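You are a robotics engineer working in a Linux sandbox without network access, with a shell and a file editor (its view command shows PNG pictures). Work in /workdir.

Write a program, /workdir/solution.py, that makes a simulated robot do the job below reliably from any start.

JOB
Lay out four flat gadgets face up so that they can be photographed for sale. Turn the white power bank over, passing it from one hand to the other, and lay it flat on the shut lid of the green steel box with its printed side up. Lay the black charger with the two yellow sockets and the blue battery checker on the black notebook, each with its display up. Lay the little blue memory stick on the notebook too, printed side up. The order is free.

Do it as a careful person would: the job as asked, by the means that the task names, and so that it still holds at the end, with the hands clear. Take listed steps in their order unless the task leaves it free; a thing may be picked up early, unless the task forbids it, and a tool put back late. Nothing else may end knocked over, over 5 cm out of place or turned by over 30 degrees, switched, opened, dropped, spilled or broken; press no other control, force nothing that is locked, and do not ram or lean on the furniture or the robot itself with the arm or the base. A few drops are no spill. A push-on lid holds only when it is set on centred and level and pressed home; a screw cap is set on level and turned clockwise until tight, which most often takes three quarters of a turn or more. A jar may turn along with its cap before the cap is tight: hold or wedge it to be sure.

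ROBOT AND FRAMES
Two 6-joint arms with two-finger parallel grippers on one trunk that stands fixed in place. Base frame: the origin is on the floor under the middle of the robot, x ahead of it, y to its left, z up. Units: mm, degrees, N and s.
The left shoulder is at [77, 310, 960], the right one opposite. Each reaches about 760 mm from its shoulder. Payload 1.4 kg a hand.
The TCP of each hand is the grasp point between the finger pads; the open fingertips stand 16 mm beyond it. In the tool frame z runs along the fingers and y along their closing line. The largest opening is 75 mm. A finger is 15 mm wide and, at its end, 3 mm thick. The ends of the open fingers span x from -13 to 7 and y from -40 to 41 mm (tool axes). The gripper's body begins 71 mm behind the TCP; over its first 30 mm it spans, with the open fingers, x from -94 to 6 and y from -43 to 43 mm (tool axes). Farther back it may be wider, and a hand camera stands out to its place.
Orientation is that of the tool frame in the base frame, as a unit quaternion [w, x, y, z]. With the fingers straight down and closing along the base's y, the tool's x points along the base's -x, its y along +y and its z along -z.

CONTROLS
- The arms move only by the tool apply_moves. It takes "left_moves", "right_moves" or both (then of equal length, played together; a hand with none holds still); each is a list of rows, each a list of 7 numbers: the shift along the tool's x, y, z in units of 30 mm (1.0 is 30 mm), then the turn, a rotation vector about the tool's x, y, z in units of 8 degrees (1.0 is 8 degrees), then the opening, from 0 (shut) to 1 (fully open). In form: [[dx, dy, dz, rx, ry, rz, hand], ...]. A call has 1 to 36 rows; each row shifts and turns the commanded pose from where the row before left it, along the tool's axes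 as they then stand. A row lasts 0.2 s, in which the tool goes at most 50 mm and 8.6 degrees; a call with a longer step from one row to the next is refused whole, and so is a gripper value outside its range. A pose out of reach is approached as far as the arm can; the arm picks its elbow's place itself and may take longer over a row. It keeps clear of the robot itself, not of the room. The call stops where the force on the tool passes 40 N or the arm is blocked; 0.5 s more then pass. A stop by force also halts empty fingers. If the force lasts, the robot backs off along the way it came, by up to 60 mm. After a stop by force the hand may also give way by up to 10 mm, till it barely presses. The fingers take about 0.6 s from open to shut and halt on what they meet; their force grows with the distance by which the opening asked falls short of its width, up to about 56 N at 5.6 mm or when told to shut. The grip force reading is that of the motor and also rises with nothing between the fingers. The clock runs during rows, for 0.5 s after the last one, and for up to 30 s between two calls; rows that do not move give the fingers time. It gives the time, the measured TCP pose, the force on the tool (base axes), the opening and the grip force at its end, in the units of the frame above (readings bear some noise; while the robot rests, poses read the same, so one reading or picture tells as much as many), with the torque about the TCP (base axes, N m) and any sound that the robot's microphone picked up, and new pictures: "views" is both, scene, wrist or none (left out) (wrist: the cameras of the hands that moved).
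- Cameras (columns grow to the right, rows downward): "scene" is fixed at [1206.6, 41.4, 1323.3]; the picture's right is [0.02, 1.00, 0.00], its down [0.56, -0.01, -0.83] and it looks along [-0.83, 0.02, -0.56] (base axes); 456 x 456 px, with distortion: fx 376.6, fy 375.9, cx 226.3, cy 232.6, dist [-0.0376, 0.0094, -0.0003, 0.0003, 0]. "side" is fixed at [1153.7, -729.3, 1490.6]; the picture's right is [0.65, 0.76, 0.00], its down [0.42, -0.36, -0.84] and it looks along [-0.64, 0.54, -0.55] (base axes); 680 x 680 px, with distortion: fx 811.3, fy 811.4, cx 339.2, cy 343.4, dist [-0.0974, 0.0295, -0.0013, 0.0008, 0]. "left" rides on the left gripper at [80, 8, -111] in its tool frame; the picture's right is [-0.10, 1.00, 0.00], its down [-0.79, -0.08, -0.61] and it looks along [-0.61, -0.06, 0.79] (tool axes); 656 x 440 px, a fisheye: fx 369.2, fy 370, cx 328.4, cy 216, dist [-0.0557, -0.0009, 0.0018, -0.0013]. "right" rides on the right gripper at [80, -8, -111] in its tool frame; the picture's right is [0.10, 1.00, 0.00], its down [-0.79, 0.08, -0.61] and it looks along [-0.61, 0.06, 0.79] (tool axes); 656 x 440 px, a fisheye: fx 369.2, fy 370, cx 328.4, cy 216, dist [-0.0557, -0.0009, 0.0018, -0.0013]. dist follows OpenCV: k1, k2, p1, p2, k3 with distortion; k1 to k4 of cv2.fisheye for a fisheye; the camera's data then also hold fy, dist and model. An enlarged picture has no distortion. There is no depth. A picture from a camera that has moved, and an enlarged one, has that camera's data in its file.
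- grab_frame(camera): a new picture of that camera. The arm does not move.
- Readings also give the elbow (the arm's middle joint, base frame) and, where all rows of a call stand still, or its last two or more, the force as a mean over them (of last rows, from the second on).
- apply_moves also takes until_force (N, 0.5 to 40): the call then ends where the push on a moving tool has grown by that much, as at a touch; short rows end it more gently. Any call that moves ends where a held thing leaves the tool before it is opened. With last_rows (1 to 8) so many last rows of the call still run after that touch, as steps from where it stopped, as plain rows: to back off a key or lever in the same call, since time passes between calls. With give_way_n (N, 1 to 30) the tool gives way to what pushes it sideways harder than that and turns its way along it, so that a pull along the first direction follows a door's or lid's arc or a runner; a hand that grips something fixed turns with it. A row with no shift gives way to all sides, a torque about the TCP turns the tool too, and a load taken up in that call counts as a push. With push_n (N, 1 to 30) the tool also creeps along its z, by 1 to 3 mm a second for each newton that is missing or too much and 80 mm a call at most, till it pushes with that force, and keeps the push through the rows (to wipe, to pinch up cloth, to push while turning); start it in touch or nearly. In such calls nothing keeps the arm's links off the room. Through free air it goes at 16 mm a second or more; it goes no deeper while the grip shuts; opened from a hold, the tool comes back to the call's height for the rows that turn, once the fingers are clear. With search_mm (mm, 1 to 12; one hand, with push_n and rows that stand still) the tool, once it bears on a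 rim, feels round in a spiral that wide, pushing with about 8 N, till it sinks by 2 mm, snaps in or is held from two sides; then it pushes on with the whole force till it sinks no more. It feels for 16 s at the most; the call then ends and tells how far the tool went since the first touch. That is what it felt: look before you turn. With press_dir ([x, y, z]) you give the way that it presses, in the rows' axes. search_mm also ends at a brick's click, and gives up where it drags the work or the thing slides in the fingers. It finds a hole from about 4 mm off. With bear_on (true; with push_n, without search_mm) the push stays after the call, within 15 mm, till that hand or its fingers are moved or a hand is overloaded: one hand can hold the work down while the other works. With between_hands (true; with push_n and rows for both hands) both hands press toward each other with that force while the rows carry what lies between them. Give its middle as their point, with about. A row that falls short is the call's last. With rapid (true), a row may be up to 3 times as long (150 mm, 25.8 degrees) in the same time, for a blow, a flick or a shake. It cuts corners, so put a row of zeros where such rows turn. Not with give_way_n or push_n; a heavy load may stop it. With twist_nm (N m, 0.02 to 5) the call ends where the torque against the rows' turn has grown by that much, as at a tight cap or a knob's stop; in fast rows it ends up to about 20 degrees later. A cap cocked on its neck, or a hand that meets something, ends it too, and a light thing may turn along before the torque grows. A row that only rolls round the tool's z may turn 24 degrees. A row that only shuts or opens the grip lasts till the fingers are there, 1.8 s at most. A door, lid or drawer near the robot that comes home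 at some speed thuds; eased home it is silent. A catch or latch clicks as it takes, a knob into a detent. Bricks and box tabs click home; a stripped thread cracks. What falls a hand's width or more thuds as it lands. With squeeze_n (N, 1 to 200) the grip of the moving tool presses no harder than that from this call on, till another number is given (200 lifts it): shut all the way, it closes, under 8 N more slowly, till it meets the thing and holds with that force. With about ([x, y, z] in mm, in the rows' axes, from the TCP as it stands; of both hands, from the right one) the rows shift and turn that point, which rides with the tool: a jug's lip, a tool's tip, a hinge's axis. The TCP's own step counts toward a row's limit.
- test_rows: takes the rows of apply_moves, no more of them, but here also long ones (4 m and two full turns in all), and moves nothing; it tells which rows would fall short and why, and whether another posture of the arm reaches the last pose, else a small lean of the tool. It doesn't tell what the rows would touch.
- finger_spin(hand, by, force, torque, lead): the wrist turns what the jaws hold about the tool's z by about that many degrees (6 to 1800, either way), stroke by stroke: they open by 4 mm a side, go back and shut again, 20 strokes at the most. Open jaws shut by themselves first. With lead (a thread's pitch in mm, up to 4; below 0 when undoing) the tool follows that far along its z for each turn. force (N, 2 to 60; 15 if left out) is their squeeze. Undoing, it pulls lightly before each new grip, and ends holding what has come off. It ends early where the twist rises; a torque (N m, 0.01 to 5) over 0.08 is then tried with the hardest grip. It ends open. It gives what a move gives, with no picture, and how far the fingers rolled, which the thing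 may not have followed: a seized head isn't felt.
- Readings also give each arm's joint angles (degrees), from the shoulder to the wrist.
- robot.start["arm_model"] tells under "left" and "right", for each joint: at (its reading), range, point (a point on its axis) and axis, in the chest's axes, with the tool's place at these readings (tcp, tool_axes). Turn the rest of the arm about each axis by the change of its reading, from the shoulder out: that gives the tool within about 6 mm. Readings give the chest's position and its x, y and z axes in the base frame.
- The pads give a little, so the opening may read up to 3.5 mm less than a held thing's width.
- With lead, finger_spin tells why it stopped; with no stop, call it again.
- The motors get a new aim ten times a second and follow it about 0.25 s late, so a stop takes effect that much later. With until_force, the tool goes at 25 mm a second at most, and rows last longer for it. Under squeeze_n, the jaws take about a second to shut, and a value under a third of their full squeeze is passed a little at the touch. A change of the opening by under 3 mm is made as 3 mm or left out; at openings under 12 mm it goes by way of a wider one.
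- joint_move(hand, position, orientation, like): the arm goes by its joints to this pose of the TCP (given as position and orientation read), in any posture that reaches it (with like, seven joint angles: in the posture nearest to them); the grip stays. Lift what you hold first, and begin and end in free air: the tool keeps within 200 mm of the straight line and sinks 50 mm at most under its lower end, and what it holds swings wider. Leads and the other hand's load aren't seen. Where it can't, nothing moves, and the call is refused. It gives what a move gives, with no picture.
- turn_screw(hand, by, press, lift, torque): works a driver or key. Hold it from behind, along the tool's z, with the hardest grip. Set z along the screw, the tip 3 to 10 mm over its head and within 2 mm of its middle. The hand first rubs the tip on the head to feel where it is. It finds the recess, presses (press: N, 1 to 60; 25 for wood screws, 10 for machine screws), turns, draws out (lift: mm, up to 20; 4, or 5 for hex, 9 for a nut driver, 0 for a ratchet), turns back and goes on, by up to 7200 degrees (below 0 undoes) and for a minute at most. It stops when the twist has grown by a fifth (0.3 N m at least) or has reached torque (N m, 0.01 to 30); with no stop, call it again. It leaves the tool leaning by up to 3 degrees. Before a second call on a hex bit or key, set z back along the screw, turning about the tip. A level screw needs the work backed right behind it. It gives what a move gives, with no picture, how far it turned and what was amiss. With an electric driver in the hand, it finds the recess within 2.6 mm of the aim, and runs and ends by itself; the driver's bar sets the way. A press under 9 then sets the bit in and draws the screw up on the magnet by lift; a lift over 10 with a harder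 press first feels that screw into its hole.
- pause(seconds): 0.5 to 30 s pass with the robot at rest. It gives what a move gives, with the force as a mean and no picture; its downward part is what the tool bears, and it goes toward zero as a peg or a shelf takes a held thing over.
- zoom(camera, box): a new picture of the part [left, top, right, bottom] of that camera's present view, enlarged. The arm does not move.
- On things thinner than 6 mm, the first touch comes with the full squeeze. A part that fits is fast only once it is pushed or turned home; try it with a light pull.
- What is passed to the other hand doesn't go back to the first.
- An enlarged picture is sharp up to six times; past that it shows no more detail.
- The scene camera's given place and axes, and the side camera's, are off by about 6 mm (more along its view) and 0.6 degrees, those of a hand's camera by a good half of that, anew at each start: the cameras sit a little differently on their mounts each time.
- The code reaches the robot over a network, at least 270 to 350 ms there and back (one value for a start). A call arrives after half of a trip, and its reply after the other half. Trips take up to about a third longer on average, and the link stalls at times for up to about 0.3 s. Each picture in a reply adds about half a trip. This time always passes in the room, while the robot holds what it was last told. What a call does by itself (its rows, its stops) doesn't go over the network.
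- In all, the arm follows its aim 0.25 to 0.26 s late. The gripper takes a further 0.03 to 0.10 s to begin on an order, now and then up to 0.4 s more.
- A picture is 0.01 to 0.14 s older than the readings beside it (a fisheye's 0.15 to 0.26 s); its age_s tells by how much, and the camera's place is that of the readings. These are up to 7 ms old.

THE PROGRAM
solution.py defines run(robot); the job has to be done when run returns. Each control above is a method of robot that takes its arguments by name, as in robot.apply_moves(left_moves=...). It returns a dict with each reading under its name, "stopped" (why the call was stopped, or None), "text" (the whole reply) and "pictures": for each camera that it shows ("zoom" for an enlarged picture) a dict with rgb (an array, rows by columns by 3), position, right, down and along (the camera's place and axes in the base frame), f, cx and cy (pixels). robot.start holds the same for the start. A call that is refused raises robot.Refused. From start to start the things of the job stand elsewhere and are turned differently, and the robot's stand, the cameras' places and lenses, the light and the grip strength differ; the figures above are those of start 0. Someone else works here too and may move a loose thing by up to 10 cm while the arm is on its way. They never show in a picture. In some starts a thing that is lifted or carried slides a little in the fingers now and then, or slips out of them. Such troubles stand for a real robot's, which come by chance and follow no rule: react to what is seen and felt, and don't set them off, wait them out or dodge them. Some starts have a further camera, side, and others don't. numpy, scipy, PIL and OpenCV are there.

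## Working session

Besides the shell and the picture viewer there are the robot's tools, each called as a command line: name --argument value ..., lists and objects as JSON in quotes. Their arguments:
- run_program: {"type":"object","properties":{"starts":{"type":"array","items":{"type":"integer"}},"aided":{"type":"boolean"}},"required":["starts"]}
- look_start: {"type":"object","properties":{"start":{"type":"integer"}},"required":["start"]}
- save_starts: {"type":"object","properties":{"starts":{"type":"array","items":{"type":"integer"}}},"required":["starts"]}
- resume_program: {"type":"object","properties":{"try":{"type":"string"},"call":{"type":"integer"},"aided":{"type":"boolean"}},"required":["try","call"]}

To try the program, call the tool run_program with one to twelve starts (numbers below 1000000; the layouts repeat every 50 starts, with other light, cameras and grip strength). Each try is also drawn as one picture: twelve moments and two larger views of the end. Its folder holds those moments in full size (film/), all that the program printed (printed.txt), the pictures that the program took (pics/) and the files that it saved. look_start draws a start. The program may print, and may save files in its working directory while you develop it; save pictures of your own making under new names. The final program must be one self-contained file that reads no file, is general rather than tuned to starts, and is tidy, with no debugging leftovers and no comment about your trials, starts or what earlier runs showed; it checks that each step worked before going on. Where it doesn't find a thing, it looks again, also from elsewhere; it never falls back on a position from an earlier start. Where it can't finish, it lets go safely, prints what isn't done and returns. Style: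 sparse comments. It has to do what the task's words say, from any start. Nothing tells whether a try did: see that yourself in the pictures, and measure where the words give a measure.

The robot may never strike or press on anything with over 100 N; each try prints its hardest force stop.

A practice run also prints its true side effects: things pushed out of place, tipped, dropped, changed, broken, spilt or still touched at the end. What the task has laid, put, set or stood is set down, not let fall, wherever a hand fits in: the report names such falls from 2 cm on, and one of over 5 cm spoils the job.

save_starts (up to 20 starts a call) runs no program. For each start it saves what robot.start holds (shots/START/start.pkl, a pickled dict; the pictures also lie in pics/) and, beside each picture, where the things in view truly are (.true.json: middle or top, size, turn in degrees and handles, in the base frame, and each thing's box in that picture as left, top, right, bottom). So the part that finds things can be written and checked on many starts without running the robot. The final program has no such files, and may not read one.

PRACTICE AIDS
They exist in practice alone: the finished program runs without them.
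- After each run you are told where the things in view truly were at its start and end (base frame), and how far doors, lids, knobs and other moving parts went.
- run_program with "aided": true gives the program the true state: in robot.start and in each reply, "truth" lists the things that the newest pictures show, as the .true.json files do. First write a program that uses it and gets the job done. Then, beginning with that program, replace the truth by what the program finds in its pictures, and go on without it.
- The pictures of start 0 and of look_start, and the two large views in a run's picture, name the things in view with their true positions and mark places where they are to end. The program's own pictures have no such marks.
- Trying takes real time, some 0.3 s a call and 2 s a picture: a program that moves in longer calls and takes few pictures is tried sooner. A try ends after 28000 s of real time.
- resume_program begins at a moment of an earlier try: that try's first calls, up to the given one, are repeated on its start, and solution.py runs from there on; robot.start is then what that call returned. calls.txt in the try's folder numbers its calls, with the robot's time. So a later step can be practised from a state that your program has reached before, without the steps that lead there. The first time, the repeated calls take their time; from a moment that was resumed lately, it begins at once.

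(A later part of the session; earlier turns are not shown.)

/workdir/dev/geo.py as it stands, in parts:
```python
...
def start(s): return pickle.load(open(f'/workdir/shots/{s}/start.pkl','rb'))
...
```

View /workdir/v/a.png

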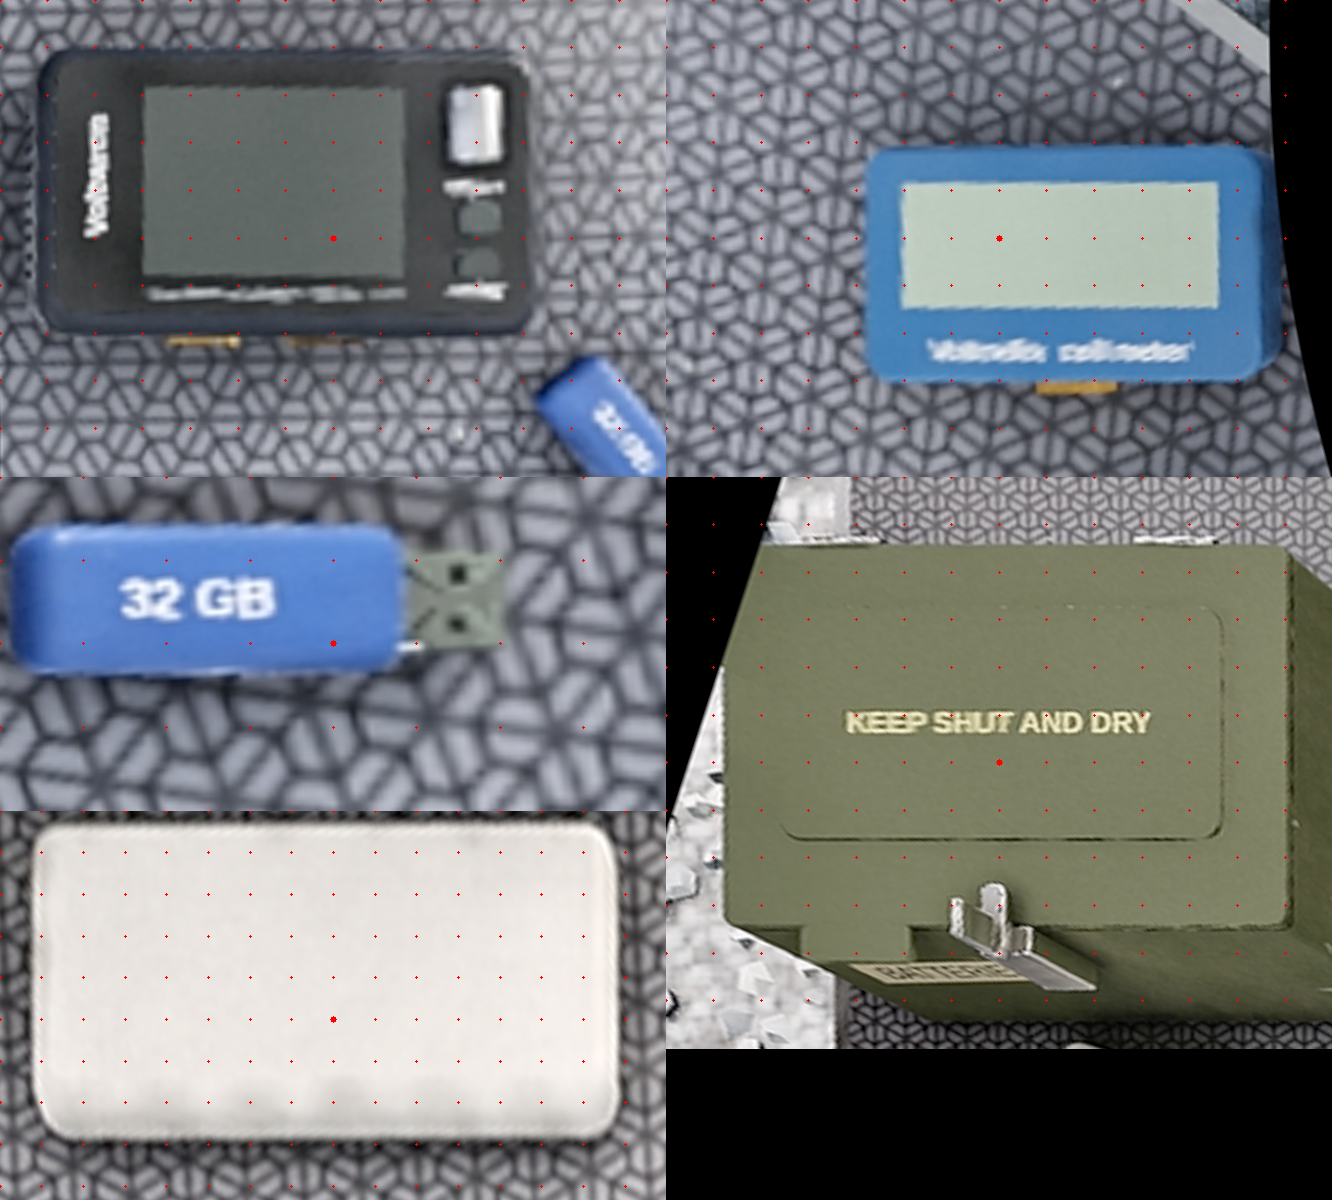

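```bash
cd /workdir; ls dev; cat dev/base.py dev/geo.py dev/mat.py dev/exp.py dev/mk.sh
```

```text
base.py
exp.py
geo.py
mat.py
mk.sh
t1.py
t2.py
t3.py
t4.py
t5.py
t6.py
t7.py
t8.py
t9.py
import numpy as np, cv2, pickle, time
from scipy.spatial.transform import Rotation as Rot
np.set_printoptions(precision=1,suppress=True,linewidth=200)
def quat2R(q): return Rot.from_quat([q[1],q[2],q[3],q[0]]).as_matrix()
def R2quat(R):
    x,y,z,w=Rot.from_matrix(R).as_quat(); return [float(w),float(x),float(y),float(z)]
def toolR(az,tilt):
    a,t=np.radians([az,tilt]); d=np.array([np.cos(a),np.sin(a),0]); up=np.array([0,0,1.])
    z=d*np.sin(t)-up*np.cos(t); x=-d*np.cos(t)-up*np.sin(t)
    return np.c_[x,np.cross(z,x),z]
def rows_to(p0,R0,p1,R1,grip,step=25,turn=6):
    rv=Rot.from_matrix(R0.T@R1).as_rotvec()
    n=int(max(1,np.ceil(np.linalg.norm(p1-p0)/step),np.ceil(np.degrees(np.linalg.norm(rv))/turn)))
    rows=[]
    for i in range(n):
        R=R0@Rot.from_rotvec(rv*i/n).as_matrix()
        rows.append([float(v) for v in [*(R.T@(p1-p0)/n/30),*(np.degrees(rv)/n/8),grip]])
    return rows
def pose(r,h): return np.array(r[h+'_position'],float),quat2R(r[h+'_orientation'])
def rv(R): return Rot.from_matrix(R).as_rotvec(degrees=True)
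import numpy as np, cv2, json, glob, pickle
from scipy.spatial.transform import Rotation as Rot
def camR(p): 
    M=np.array([p['right'],p['down'],p['along']],float).T
    u,s,vt=np.linalg.svd(M); return u@vt
def proj_c(p,X):
    X=np.asarray(X,float); fy=p.get('fy',p['f']); d=p.get('dist')
    x,y,z=X[...,0],X[...,1],X[...,2]
    if p.get('model')=='fisheye':
        r=np.hypot(x,y)+1e-12; t=np.arctan2(r,z); t2=t*t
        td=t*(1+t2*(d[0]+t2*(d[1]+t2*(d[2]+t2*d[3]))))
        a,b=x/r*td,y/r*td
    else:
        a,b=x/z,y/z
        if d is not None and np.any(d):
            r2=a*a+b*b; k=1+r2*(d[0]+r2*(d[1]+r2*d[4]))
            a,b=a*k+2*d[2]*a*b+d[3]*(r2+2*a*a), b*k+d[2]*(r2+2*b*b)+2*d[3]*a*b
    return np.stack([p['cx']+p['f']*a,p['cy']+fy*b],-1)
def proj(p,X,R=None,t=None):
    R=camR(p) if R is None else R; t=np.array(p['position']) if t is None else t
    return proj_c(p,(np.asarray(X,float)-t)@R)
def corners(t):
    s=np.array(t['size'])/2; c=np.array([[i,j,k] for i in(-1,1) for j in(-1,1) for k in(-1,1)])*s
    return Rot.from_euler('z',t['yaw'],degrees=True).apply(c)+t['centre']
def truth(s):
    th={}
    for f in glob.glob(f'/workdir/shots/{s}/pics/*.true.json'):
        for t in json.load(open(f))['things']: th[t['name']]=t
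    return th
def start(s): return pickle.load(open(f'/workdir/shots/{s}/start.pkl','rb'))
def load(path):
    p=json.load(open(path+'.json')); p['rgb']=cv2.imread(path+'.png')[...,::-1].copy()
    for k in('position','right','down','along'): p[k]=np.array(p[k])
    return p
def ortho(p,x0,x1,y0,y1,res,z=720,R=None,t=None):
    X,Y=np.meshgrid(np.arange(x0,x1,res),np.arange(y0,y1,res),indexing='ij')
    uv=proj(p,np.stack([X,Y,np.full_like(X,z)],-1),R,t).astype(np.float32)
    return cv2.remap(p['rgb'],uv[...,0],uv[...,1],cv2.INTER_CUBIC)
def save(n,im): cv2.imwrite('/workdir/v/'+n+'.png',im[...,::-1] if im.ndim==3 else im)
from geo import *
TABLE=720.
PITCH=14.0
def waves():
    out=[]
    for a in (0,60,120): out.append((3/PITCH*np.array([np.cos(np.radians(a)),np.sin(np.radians(a))])))
    for a in (30,90,150): out.append((np.sqrt(3)/PITCH*np.array([np.cos(np.radians(a)),np.sin(np.radians(a))])))
    return np.array(out)
def mat_pose(p,R=None,t=None,dbg=False,K=None):
    K=waves() if K is None else K
    R=camR(p) if R is None else R; t=np.array(p['position'],float) if t is None else t.copy()
    g=np.log(cv2.cvtColor(p['rgb'],cv2.COLOR_RGB2GRAY).astype(np.float32)+10)
    H,W=g.shape
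    # region
    X,Y=np.meshgrid(np.arange(100,1000,10.),np.arange(-700,700,10.),indexing='ij')
    def img(X,Y):
        Q=(np.stack([X,Y,np.full_like(X,TABLE)],-1)-t)@R
        uv=proj_c(p,Q); ok=(Q[...,2]>.3*np.linalg.norm(Q,axis=-1))&(uv[...,0]>0)&(uv[...,0]<W-1)&(uv[...,1]>0)&(uv[...,1]<H-1)
        return uv,ok
    uv,ok=img(X,Y)
    a=np.gradient(uv,10.,axis=0);b=np.gradient(uv,10.,axis=1)
    area=np.abs(a[...,0]*b[...,1]-a[...,1]*b[...,0])
    ok&=area>.35
    if ok.sum()<30: return None
    x0,x1,y0,y1=X[ok].min(),X[ok].max(),Y[ok].min(),Y[ok].max()
    c=4
    if min(x1-x0,y1-y0)<60: return None
    X,Y=np.meshgrid(x0+np.arange((x1-x0)//c*c),y0+np.arange((y1-y0)//c*c),indexing='ij')
    size=(X.shape[1]//c,X.shape[0]//c)
    small=lambda A:cv2.resize(A.astype(np.float32),size,interpolation=cv2.INTER_AREA)
    car=[np.exp(-2j*np.pi*k[0]*X[:,:1]).astype(np.complex64)*np.exp(-2j*np.pi*k[1]*Y[:1]).astype(np.complex64) for k in K]
    Xs,Ys=small(X),small(Y)
    for lag in (2,2,5,12,30,None):
        uv,ok=img(X,Y); uv=uv.astype(np.float32)
        o=cv2.remap(g,uv[...,0],uv[...,1],cv2.INTER_CUBIC,borderMode=cv2.BORDER_REPLICATE)
        o=(o-cv2.GaussianBlur(o,(0,0),3))*ok
        blur=lambda A:cv2.GaussianBlur(small(A),(0,0),1.6)
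        E=np.sqrt(blur(o*o))+.02
        C=[(blur(o*w.real)+1j*blur(o*w.imag))/E for w in car]
        if lag is None: break
        coh=np.sqrt(sum(np.abs(z)**2 for z in C))
        wt=np.clip((coh-.25)/.15,0,1)
        v=np.stack([Xs-t[0],Ys-t[1],np.full_like(Xs,TABLE-t[2])],-1)
        J=[]
        for e in np.eye(3):
            w=np.cross(e,v); J.append(w[...,:2]-v[...,:2]*(w[...,2:]/v[...,2:]))
        J.append(-v[...,:2]/v[...,2:]); J=np.stack(J,-1)
        A=[];B=[];Wt=[]
        for k,z in zip(K,C):
            ph=2*np.pi*np.einsum('i,...ij->...j',k,J); z=z*wt
            for s0,s1 in((np.s_[:-lag:2,::2],np.s_[lag::2,::2]),(np.s_[::2,:-lag:2],np.s_[::2,lag::2])):
                d=(z[s1]*z[s0].conj()).ravel(); m=np.abs(d)>.005
                A.append((ph[s1]-ph[s0]).reshape(-1,4)[m]);B.append(np.angle(d[m]));Wt.append(np.abs(d[m]))
        A,B,Wt=map(np.concatenate,(A,B,Wt))
        if len(B)<100: continue
        x=np.zeros(4); w=Wt
        for it in range(5):
            x=np.linalg.solve((A.T*w)@A+np.diag([1,1,1,1e-5]),(A.T*w)@B)
            r=B-A@x; w=Wt/(1+(r/.2)**2)
        R=Rot.from_rotvec(x[:3]).as_matrix()@R; t[2]+=x[3]
    coh=np.sqrt(sum(np.abs(z)**2 for z in C)); wt=np.clip((coh-.25)/.15,0,1)
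    q=np.array([np.sum(z*wt)/max(np.sum(np.abs(z)*wt),1e-6) for z in C])
    if dbg: return R,t,q,wt,C
    return R,t,q,wt.sum()*c*c/100
if __name__=='__main__':
    import time
    np.set_printoptions(precision=2,suppress=True,linewidth=200)
    def rep(n,p):
        t0=time.time(); o=mat_pose(p)
        if o is None: print(n,None); return
        R,t,q,a=o
        d=Rot.from_matrix(R@camR(p).T).as_rotvec(degrees=True)
        print(n,d,'dz %.1f'%(t[2]-p['position'][2]),np.abs(q),int(a),'%.1fs'%(time.time()-t0))
    for n in ['003_zoom','004_zoom','000_right','069_right','070_right','072_right','071_zoom','073_zoom','000_side','000_scene']: rep(n,load('/workdir/runs/003_start0/pics/'+n))
    for s in range(14):
        for c in ('left','right'): rep((s,c),start(s)['pictures'][c])
class Arm:
    def __init__(s,robot,h): s.robot=robot; s.h=h; s.r=robot.start; s.grip=1.; s.E=np.eye(3); s.e=np.zeros(3)
    def pose(s): return pose(s.r,s.h)
    def call(s,rows,**k):
        s.r=s.robot.apply_moves(**{s.h+'_moves':rows},**k); return s.r
    def go(s,p,R,n=2,grip=None,step=30,**k):
        if grip is not None: s.grip=grip
        for i in range(n):
            p0,R0=s.pose(); rows=rows_to(p0,R0,np.array(p,float)-s.e,s.E.T@R,s.grip,step=step)
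            s.call(rows[:36],**k)
            if s.r['stopped']: print('STOP',s.r['stopped']); break
    def look(s):
        p=s.robot.grab_frame(camera=s.h)['pictures'][s.h]; R,t,q,a=mat_pose(p)
        p0,R0=s.pose(); s.E=R@camR(p).T; tcp=t+s.E@(p0-p['position']); s.e=np.array([0,0,tcp[2]-p0[2]])
        print('look',p0,rv(s.E),'e',tcp-p0,a); return p
    def show(s,tag):
        p,R=s.pose(); r=s.r; print(tag,r['time'],p,r[s.h+'_force'],r.get(s.h+'_mean force'),r[s.h+'_grip_width'],r[s.h+'_finger_force'],r['stopped'])
def thing(r,n): return [t for t in r['truth'] if t['name']==n][0]
cd /workdir; cat dev/base.py > solution.py; sed -n '1,/^def corners/p' dev/geo.py | head -n -1 >> solution.py; sed -n '2,/^if __name__/p' dev/mat.py | head -n -1 >> solution.py; cat dev/exp.py >> solution.py
```

```bash
cd /workdir; cat dev/t7.py dev/t8.py dev/t9.py; tail -60 solution.py; cat shots/0/pics/000_scene.true.json | head -c 3500
```

```text
from geo import *
from scipy.optimize import minimize
from scipy.ndimage import map_coordinates
np.set_printoptions(precision=1,suppress=True,linewidth=200)
RC=np.array([[0.0971,-0.7871,-0.6092],[0.9953,0.0768,0.0594],[0,-0.6121,0.7908]]); TC=np.array([80,-8,-111.])
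def mount(h): return (RC,TC) if h=='right' else (np.diag([1,-1,1.])@RC@np.diag([-1,1,1.]),TC*[1,-1,1])
V=np.array([[16.9,20.6,-60],[10,6.7,-17.8],[9.4,2.4,10],[9.4,-.3,10.6],[-.4,0,12.6],[-23.3,1.4,-5.4]])
def outline(V,w,sg):
    P=V*[1,sg,1]+[0,sg*w/2,0]; out=[]
    for a,b,n in zip(P[:-1],P[1:],(30,30,8,12,30)):
        s=(np.arange(n)[:,None]+.5)/n; out.append(np.stack([a+(b-a)*s,a+(b-a)*(s+.01)],1))
    return np.concatenate(out)
def score(V,d,g,p,h,w=74.9):
    R,t=mount(h); tot=0
    for sg in(-1,1):
        uv=proj_c(p,(outline(V,w,sg)-t-d[...,None,None,:])@R); e=uv[...,1,:]-uv[...,0,:]; e/=np.linalg.norm(e,axis=-1,keepdims=True)
        n=np.stack([-e[...,1],e[...,0]],-1)*sg
        s=lambda q:map_coordinates(g,[q[...,1],q[...,0]],order=1)
        tot=tot+np.clip(s(uv[...,0,:]+n)-s(uv[...,0,:]-n),-.25,.25).mean(-1)
    return tot
def prep(p): return cv2.GaussianBlur(np.log(p['rgb'].astype(np.float32).mean(2)+10),(0,0),.7)
def fit(V,g,p,h):
    R,t=mount(h); d=np.zeros(3)
    for st,n in((1,(8,8,3)),(.4,(3,3,4)),(.15,(2,2,4))):
        G=np.stack(np.meshgrid(*[np.arange(-k,k+1)*st for k in n],indexing='ij'),-1).reshape(-1,3)*[1,1,3 if st==1 else 1.5]@R.T+d
        sc=score(V,G,g,p,h); d=G[sc.argmax()]
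    return d,sc.max()
D=[(h,start(s)['pictures'][h]) for s in range(30) for h in('left','right')]; D=[(h,p,prep(p)) for h,p in D]
for it in range(3):
    r=[fit(V,g,p,h) for h,p,g in D]; d=np.array([a for a,b in r]); sc=np.array([b for a,b in r]); good=np.flatnonzero(sc>np.median(sc)*.7)
    print('mean',d[good].mean(0),'std',d[good].std(0),'L',d[0::2].mean(0),'R',d[1::2].mean(0),np.sort(sc)[[0,3,10,30]]*100)
    if it==2: break
    m=d[good].mean(0)*[1,0,1]; V=V-m; d=d-m
    ray=V-TC*[1,0,1]; ray/=np.linalg.norm(ray,axis=1,keepdims=True); up=np.cross(ray,[0,1,0])
    mk=lambda x:V+x[:6,None]*[0,1,0]+x[6:,None]*up
    o=minimize(lambda x:-np.mean([score(mk(x),d[i],D[i][2],D[i][1],D[i][0]) for i in good[::2]])+1e-4*x@x,np.zeros(12),method='Powell',options=dict(xtol=.05,ftol=1e-3,maxiter=3))
    V=mk(o.x); print(V.tolist().__repr__()[:0],V)
print(np.c_[d,sc*100][:12].T)
ims=[]
for i in list(np.argsort(sc)[:12])+list(range(4)):
    h,p,g=D[i]; R,t=mount(h); im=cv2.resize((255*(p['rgb'][135:275,110:530]/255.)**.6).astype(np.uint8),None,fx=1.5,fy=1.5,interpolation=cv2.INTER_CUBIC)
    for sg in(-1,1):
        for u in proj_c(p,(outline(V,74.9,sg)[::4,0]-t-d[i])@R): cv2.circle(im,tuple(np.int32((u-[110,135]+.5)*1.5)),0,(255,0,0),-1)
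    ims.append(im)
save('a',np.vstack([np.hstack(ims[i:i+2]) for i in range(0,10,2)]))
from mat import *
import os
def mosaic(ps):
    f=np.mean([p['f'] for p in ps]); H,W=ps[0]['rgb'].shape[:2]
    x0=min(-p['cx']*f/p['f'] for p in ps); y0=min(-p['cy']*f/p['f'] for p in ps)
    x1=max((W-p['cx'])*f/p['f'] for p in ps); y1=max((H-p['cy'])*f/p['f'] for p in ps)
    size=(int(x1-x0),int(y1-y0)); acc=np.zeros((size[1],size[0],3),np.float32); wt=np.zeros((size[1],size[0]),np.float32)
    ramp=np.minimum(np.arange(W)+1,W-np.arange(W)).astype(np.float32); ramp=np.minimum(ramp[:,None],ramp)
    for p in ps:
        k=f/p['f']; M=np.array([[k,0,-p['cx']*k-x0],[0,k,-p['cy']*k-y0]])
        w=cv2.warpAffine(ramp,M,size); acc+=cv2.warpAffine(p['rgb'].astype(np.float32),M,size,flags=cv2.INTER_CUBIC,borderMode=cv2.BORDER_REPLICATE)*w[...,None]; wt+=w
    return dict(ps[0],f=f,cx=-x0,cy=-y0,rgb=np.clip(acc/np.maximum(wt,1e-3)[...,None],0,255).astype(np.uint8))
def survey(s): return mosaic([load(f[:-4]) for f in sorted(glob.glob(f'/workdir/runs/005_start{s}/pics/*_zoom.png'))])
SS=[0,3,5,10,11,12,13,15,17,20,26,27]
if __name__=='__main__':
  ims=[]
  for s in SS:
    p=survey(s); R,t,q,a=mat_pose(p); print(s,p['rgb'].shape,Rot.from_matrix(R@camR(p).T).as_rotvec(degrees=True).round(2),round(t[2]-p['position'][2],1),abs(q).round(2),a)
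    o=ortho(p,150,830,-560,420,1,R=R,t=t); ims.append(cv2.resize(o,None,fx=.68,fy=.68,interpolation=cv2.INTER_AREA))
  save('a',np.vstack([np.hstack(ims[i:i+2]) for i in (0,2,4)]))
import mat
from mat import *
from t8 import survey
mat.PITCH=14.07
def top(p,c,yaw,z,hw,hh,res,grid=10):
    R,t,q,a=mat_pose(p); U,V=np.meshgrid(np.arange(-hw,hw,res),-np.arange(-hh,hh,res)); a=np.radians(yaw)
    P=np.stack([c[0]+U*np.cos(a)-V*np.sin(a),c[1]+U*np.sin(a)+V*np.cos(a),np.full_like(U,z)],-1)
    uv=proj(p,P,R,t).astype(np.float32); im=cv2.remap(p['rgb'],uv[...,0],uv[...,1],cv2.INTER_CUBIC); im=(255*(im/255.)**.7).astype(np.uint8)
    for u in np.arange(-hw,hw,grid):
        for v in np.arange(-hh,hh,grid): cv2.circle(im,(int((u+hw)/res),int((v+hh)/res)),1 if u or v else 3,(255,0,0),-1)
    print(t-np.r_[c,z]); return im
L=lambda n:load('/workdir/runs/004_start0/pics/'+n+'_right')
a=top(L('031'),(397,-281),29,752,70,50,.21); b=top(L('046'),(376,11),127,738,70,50,.21)
c=top(L('042'),(508,-292),-22,729,40,20,.12); 
d=top(survey(12),(370,194),0,793,140,120,.42,20)
e=top(survey(3),(429,142),-3,736,80,50,.24)
H=lambda *x:np.hstack([i[:,:666] for i in x])
save('a',np.vstack([H(a,b),H(np.vstack([c,e[:239+150]]),np.vstack([d,np.zeros((151,667,3),np.uint8)]))]))
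        J.append(-v[...,:2]/v[...,2:]); J=np.stack(J,-1)
        A=[];B=[];Wt=[]
        for k,z in zip(K,C):
            ph=2*np.pi*np.einsum('i,...ij->...j',k,J); z=z*wt
            for s0,s1 in((np.s_[:-lag:2,::2],np.s_[lag::2,::2]),(np.s_[::2,:-lag:2],np.s_[::2,lag::2])):
                d=(z[s1]*z[s0].conj()).ravel(); m=np.abs(d)>.005
                A.append((ph[s1]-ph[s0]).reshape(-1,4)[m]);B.append(np.angle(d[m]));Wt.append(np.abs(d[m]))
        A,B,Wt=map(np.concatenate,(A,B,Wt))
        if len(B)<100: continue
        x=np.zeros(4); w=Wt
        for it in range(5):
            x=np.linalg.solve((A.T*w)@A+np.diag([1,1,1,1e-5]),(A.T*w)@B)
            r=B-A@x; w=Wt/(1+(r/.2)**2)
        R=Rot.from_rotvec(x[:3]).as_matrix()@R; t[2]+=x[3]
    coh=np.sqrt(sum(np.abs(z)**2 for z in C)); wt=np.clip((coh-.25)/.15,0,1)
    q=np.array([np.sum(z*wt)/max(np.sum(np.abs(z)*wt),1e-6) for z in C])
    if dbg: return R,t,q,wt,C
    return R,t,q,wt.sum()*c*c/100
class Arm:
    def __init__(s,robot,h): s.robot=robot; s.h=h; s.r=robot.start; s.grip=1.; s.E=np.eye(3); s.e=np.zeros(3)
    def pose(s): return pose(s.r,s.h)
    def call(s,rows,**k):
        s.r=s.robot.apply_moves(**{s.h+'_moves':rows},**k); return s.r
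    def go(s,p,R,n=2,grip=None,step=30,**k):
        if grip is not None: s.grip=grip
        for i in range(n):
            p0,R0=s.pose(); rows=rows_to(p0,R0,np.array(p,float)-s.e,s.E.T@R,s.grip,step=step)
            s.call(rows[:36],**k)
            if s.r['stopped']: print('STOP',s.r['stopped']); break
    def look(s):
        p=s.robot.grab_frame(camera=s.h)['pictures'][s.h]; R,t,q,a=mat_pose(p)
        p0,R0=s.pose(); s.E=R@camR(p).T; tcp=t+s.E@(p0-p['position']); s.e=np.array([0,0,tcp[2]-p0[2]])
        print('look',p0,rv(s.E),'e',tcp-p0,a); return p
    def show(s,tag):
        p,R=s.pose(); r=s.r; print(tag,r['time'],p,r[s.h+'_force'],r.get(s.h+'_mean force'),r[s.h+'_grip_width'],r[s.h+'_finger_force'],r['stopped'])
def thing(r,n): return [t for t in r['truth'] if t['name']==n][0]
def tiles(p):
    X,Y=np.meshgrid(np.arange(190,831,20.),np.arange(-560,421,20.))
    P=np.stack([X,Y,np.full_like(X,720)],-1).reshape(-1,3)
    uv=proj(p,P); H,W=p['rgb'].shape[:2]
    uv=uv[(uv[:,0]>0)&(uv[:,0]<W)&(uv[:,1]>0)&(uv[:,1]<H)]
    v=np.array([450,-50,720])-p['position']; d=np.linalg.norm(v)
    size=int(W/(d*d/p['f']/-v[2]/1.15))
    lo,hi=uv.min(0),uv.max(0); n=np.ceil((hi-lo-6)/(size-6)).astype(int); out=[]
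    for y in np.linspace(lo[1],hi[1]-size,n[1]):
        for x in np.linspace(lo[0],hi[0]-size,n[0]):
            x,y=np.clip(x,0,W-size),np.clip(y,0,H-size)
            if np.sum((uv[:,0]>x)&(uv[:,0]<x+size)&(uv[:,1]>y)&(uv[:,1]<y+size))>10: out.append([int(x),int(y),int(x)+size,int(y)+size])
    return out
def run(robot):
    r=robot.start
    for P,az in (([220,300,985],0),([330,150,900],0)):
        rows={}
        for h,s in(('left',1),('right',-1)):
            p,R=pose(r,h); rows[h+'_moves']=rows_to(p,R,np.array(P)*[1,s,1.],toolR(az,5),1,step=40)
        n=max(map(len,rows.values()))
        for k in rows: rows[k]+=[[0,0,0,0,0,0,1]]*(n-len(rows[k]))
        r=robot.apply_moves(**rows,views='wrist')
        if P[0]==220:
            for b in tiles(robot.start['pictures']['scene']): robot.zoom(camera='scene',box=b)
{"time_s": 0.0, "things": [{"name": "power bank", "centre": [479.0, 92.0, 728.0], "size": [68.0, 140.0, 16.0], "yaw": 87.0, "tilt": 180, "foot_top_z": [720.0, 736.0], "box": [228, 248, 257, 287]}, {"name": "battery box lid", "centre": [469.0, 248.0, 792.0], "handles": [[408.0, 160.0, 792.0]], "moves": "turns", "axis": [-1.0, 0.0, 0.0], "pivot": [470.0, 332.0, 790.0], "now": -0.0, "shut_open": [0.0, 105.0], "box": [265, 217, 353, 275]}, {"name": "black dual charger", "centre": [397.0, -281.0, 736.0], "size": [106.0, 62.0, 33.0], "yaw": 29.0, "tilt": 0, "foot_top_z": [720.0, 753.0], "box": [85, 230, 119, 265]}, {"name": "notebook", "centre": [583.0, -80.0, 726.0], "size": [155.0, 210.0, 13.0], "yaw": -98.0, "tilt": 0, "foot_top_z": [720.0, 733.0], "box": [120, 264, 209, 337]}, {"name": "blue battery checker", "centre": [376.0, 11.0, 729.0], "size": [84.0, 50.0, 18.0], "yaw": 127.0, "tilt": 0, "foot_top_z": [720.0, 738.0], "box": [193, 232, 228, 255]}, {"name":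 "usb stick", "centre": [508.0, -292.0, 724.0], "size": [58.0, 18.0, 9.0], "yaw": -22.0, "tilt": 0, "foot_top_z": [720.0, 729.0], "box": [77, 269, 96, 285]}, {"name": "dual charger current roller", "centre": [424.0, -251.0, 751.0], "handles": [[424.0, -251.0, 757.0]], "moves": "turns", "axis": [-0.48, 0.88, 0.0], "pivot": [424.0, -251.0, 751.0], "now": -0.0, "shut_open": [0.0, 360.0]}, {"name": "dual charger power inlet", "centre": [400.0, -246.0, 734.0], "moves": "slides", "axis": [0.48, -0.88, 0.0], "now": -0.0, "shut_open": [0.0, 0.0]}, {"name": "dual charger start key", "centre": [433.0, -268.0, 753.0], "handles": [[433.0, -268.0, 755.0]], "moves": "slides", "axis": [0.0, 0.0, -1.0], "now": -0.0, "shut_open": [0.0, 2.0]}, {"name": "dual charger store key", "centre": [437.0, -276.0, 753.0], "handles": [[437.0, -276.0, 755.0]], "moves": "slides", "axis": [0.0, 0.0, -1.0], "now": -0.0, "shut_open": [0.0, 2.0]}, {"name": "dual charger left socket", "centre": [399.0, -314.0, 734.0], "moves": "slides", "axis": [-0.48, 0.88, 0.0], "now": -0.0, "shut_open": [0.0, 0.0]}, {"name": "lid", "centre": [635.0, 630.0, 930.0], "size": [32.0, 32.0, 13.0], "yaw": -90.0, "tilt": 0, "foot_top_z": [923.0, 936.0]}, {"name": "dual charger right socket", "centre": [423.0, -300.0, 734.0], "moves": "slides", "axis": [-0.48, 0.88, 0.0], "now": -0.0, "shut_open": [0.0, 0.0]}, {"name": "mug", "centre": [635.0, 510.0, 767.0], "size": [116.0, 78.0, 95.0], "yaw": 30.0, "tilt": 0, "foot_top_z": [720.0, 815.0], "handles": [[682.0, 537.0, 775.0]], "box": [410, 261, 463, 317]}, {"name": "green steel battery box", "centre": [470.0, 244.0, 757.0], "size": [236.0, 172.0, 74.0], "yaw": 0.0, "tilt": 0, "foot_top_z": [720.0, 793.0], "box": [268, 221, 353, 298]}, {"name": "water bottle", "centre": [635.0, 630.0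, 826.0], "size": [64.0, 64.0, 213.0], "yaw": -90.0, "tilt": 0, "foot_top_z": [720.0, 933.0]}]}
```

View /workdir/start0/pics/000_side.png

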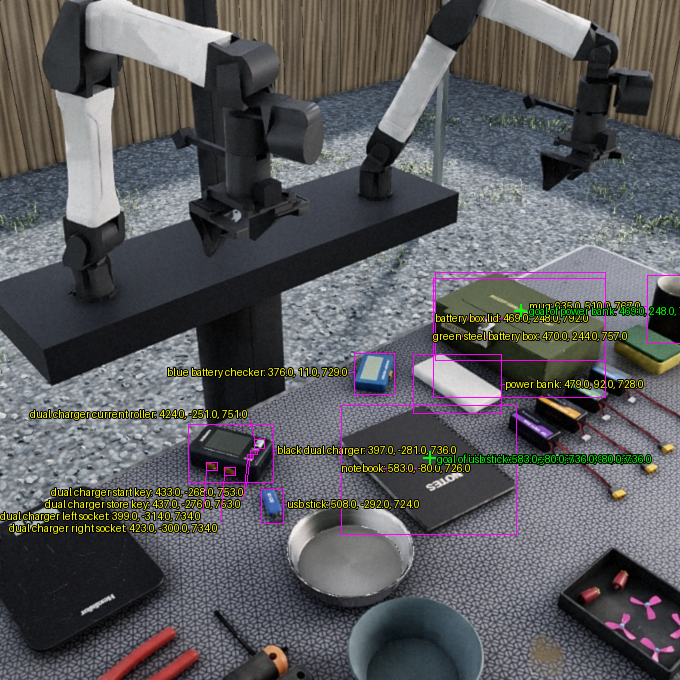

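```bash
cd /workdir/dev; python t8.py; python - <<'E'
from geo import *
import pprint
s=start(0); print(s.keys()); pprint.pprint(s['arm_model']['right'],width=200,compact=True)
E
```

```text
0 (699, 1576, 3) [-0.51 -0.05  0.29] -0.8 [0.98 0.99 0.99 0.96 0.93 0.96] 3231.1843
3 (820, 958, 3) [0.41 0.22 0.28] 9.2 [0.99 0.99 0.99 0.97 0.85 0.96] 3322.6807
5 (621, 1030, 3) [ 0.07 -0.16 -0.33] -13.3 [0.99 0.99 0.99 0.97 0.94 0.96] 2336.3174
10 (685, 1091, 3) [-0.07 -0.21 -0.07] -12.9 [0.99 0.99 0.99 0.97 0.88 0.97] 2500.4746
11 (712, 1026, 3) [ 0.25 -0.44 -0.55] -10.0 [0.99 0.99 0.99 0.98 0.95 0.96] 2472.1501
12 (725, 1153, 3) [ 0.15 -0.34 -0.09] -8.7 [1.   0.99 1.   0.99 0.97 0.99] 3406.2498
13 (810, 1274, 3) [ 0.35  0.22 -0.59] 1.5 [0.99 0.99 0.99 0.98 0.93 0.98] 3239.3237
15 (639, 978, 3) [-0.34  0.04 -0.29] -11.9 [0.99 0.99 0.99 0.98 0.94 0.98] 3950.377
17 (774, 1441, 3) [ 0.4   0.44 -0.61] -7.6 [0.99 0.99 0.99 0.97 0.96 0.97] 3064.06
20 (618, 1026, 3) [ 0.25 -0.47 -0.16] -6.8 [0.99 0.99 0.99 0.97 0.93 0.97] 2546.7285
26 (846, 1266, 3) [ 0.35 -0.19  0.22] 0.6 [0.99 0.99 0.99 0.97 0.92 0.97] 3437.7358
27 (728, 1074, 3) [ 0.04 -0.19  0.04] -3.2 [0.95 0.99 0.99 0.98 0.95 0.97] 3550.0132
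dict_keys(['stopped', 'text', 'time', 'left_position', 'left_orientation', 'left_force', 'left_torque', 'left_grip_width', 'left_finger_force', 'left_joint angles', 'left_elbow', 'right_position', 'right_orientation', 'right_force', 'right_torque', 'right_grip_width', 'right_finger_force', 'right_joint angles', 'right_elbow', 'chest position', 'chest axes', 'pictures', 'arm_model'])
{'at': [24.78, 4.64, 0.0, 95.84, 79.1, 90.34, 24.81],
 'axis': [[0.0, 0.0, 1.0], [-0.4191, 0.9079, 0.0], [0.0, 0.0, 0.0], [-0.4191, 0.9079, 0.0], [-0.4191, 0.9079, 0.0], [-0.9079, -0.4191, -0.0073], [0.0091, -0.0023, -1.0]],
 'point': [[60.0, -300.0, -40.9], [78.1, -291.6, 0.0], [78.1, -291.6, 0.0], [97.6, -282.6, 263.1], [326.2, -177.1, 277.6], [362.6, -160.3, 203.9], [327.0, -177.0, 168.3]],
 'range': [[-148.0, 173.0], [-88.0, 118.0], [0.0, 0.0], [2.0, 175.0], [-88.0, 88.0], [2.0, 178.0], [-118.0, 118.0]],
 'slides': [False, False, False, False, False, False, False],
 'tcp': [284.2, -177.3, 36.9],
 'tool_axes': [[-1.0, 0.0005, -0.0091], [0.0005, 1.0, -0.0023], [0.0091, -0.0023, -1.0]]}
```

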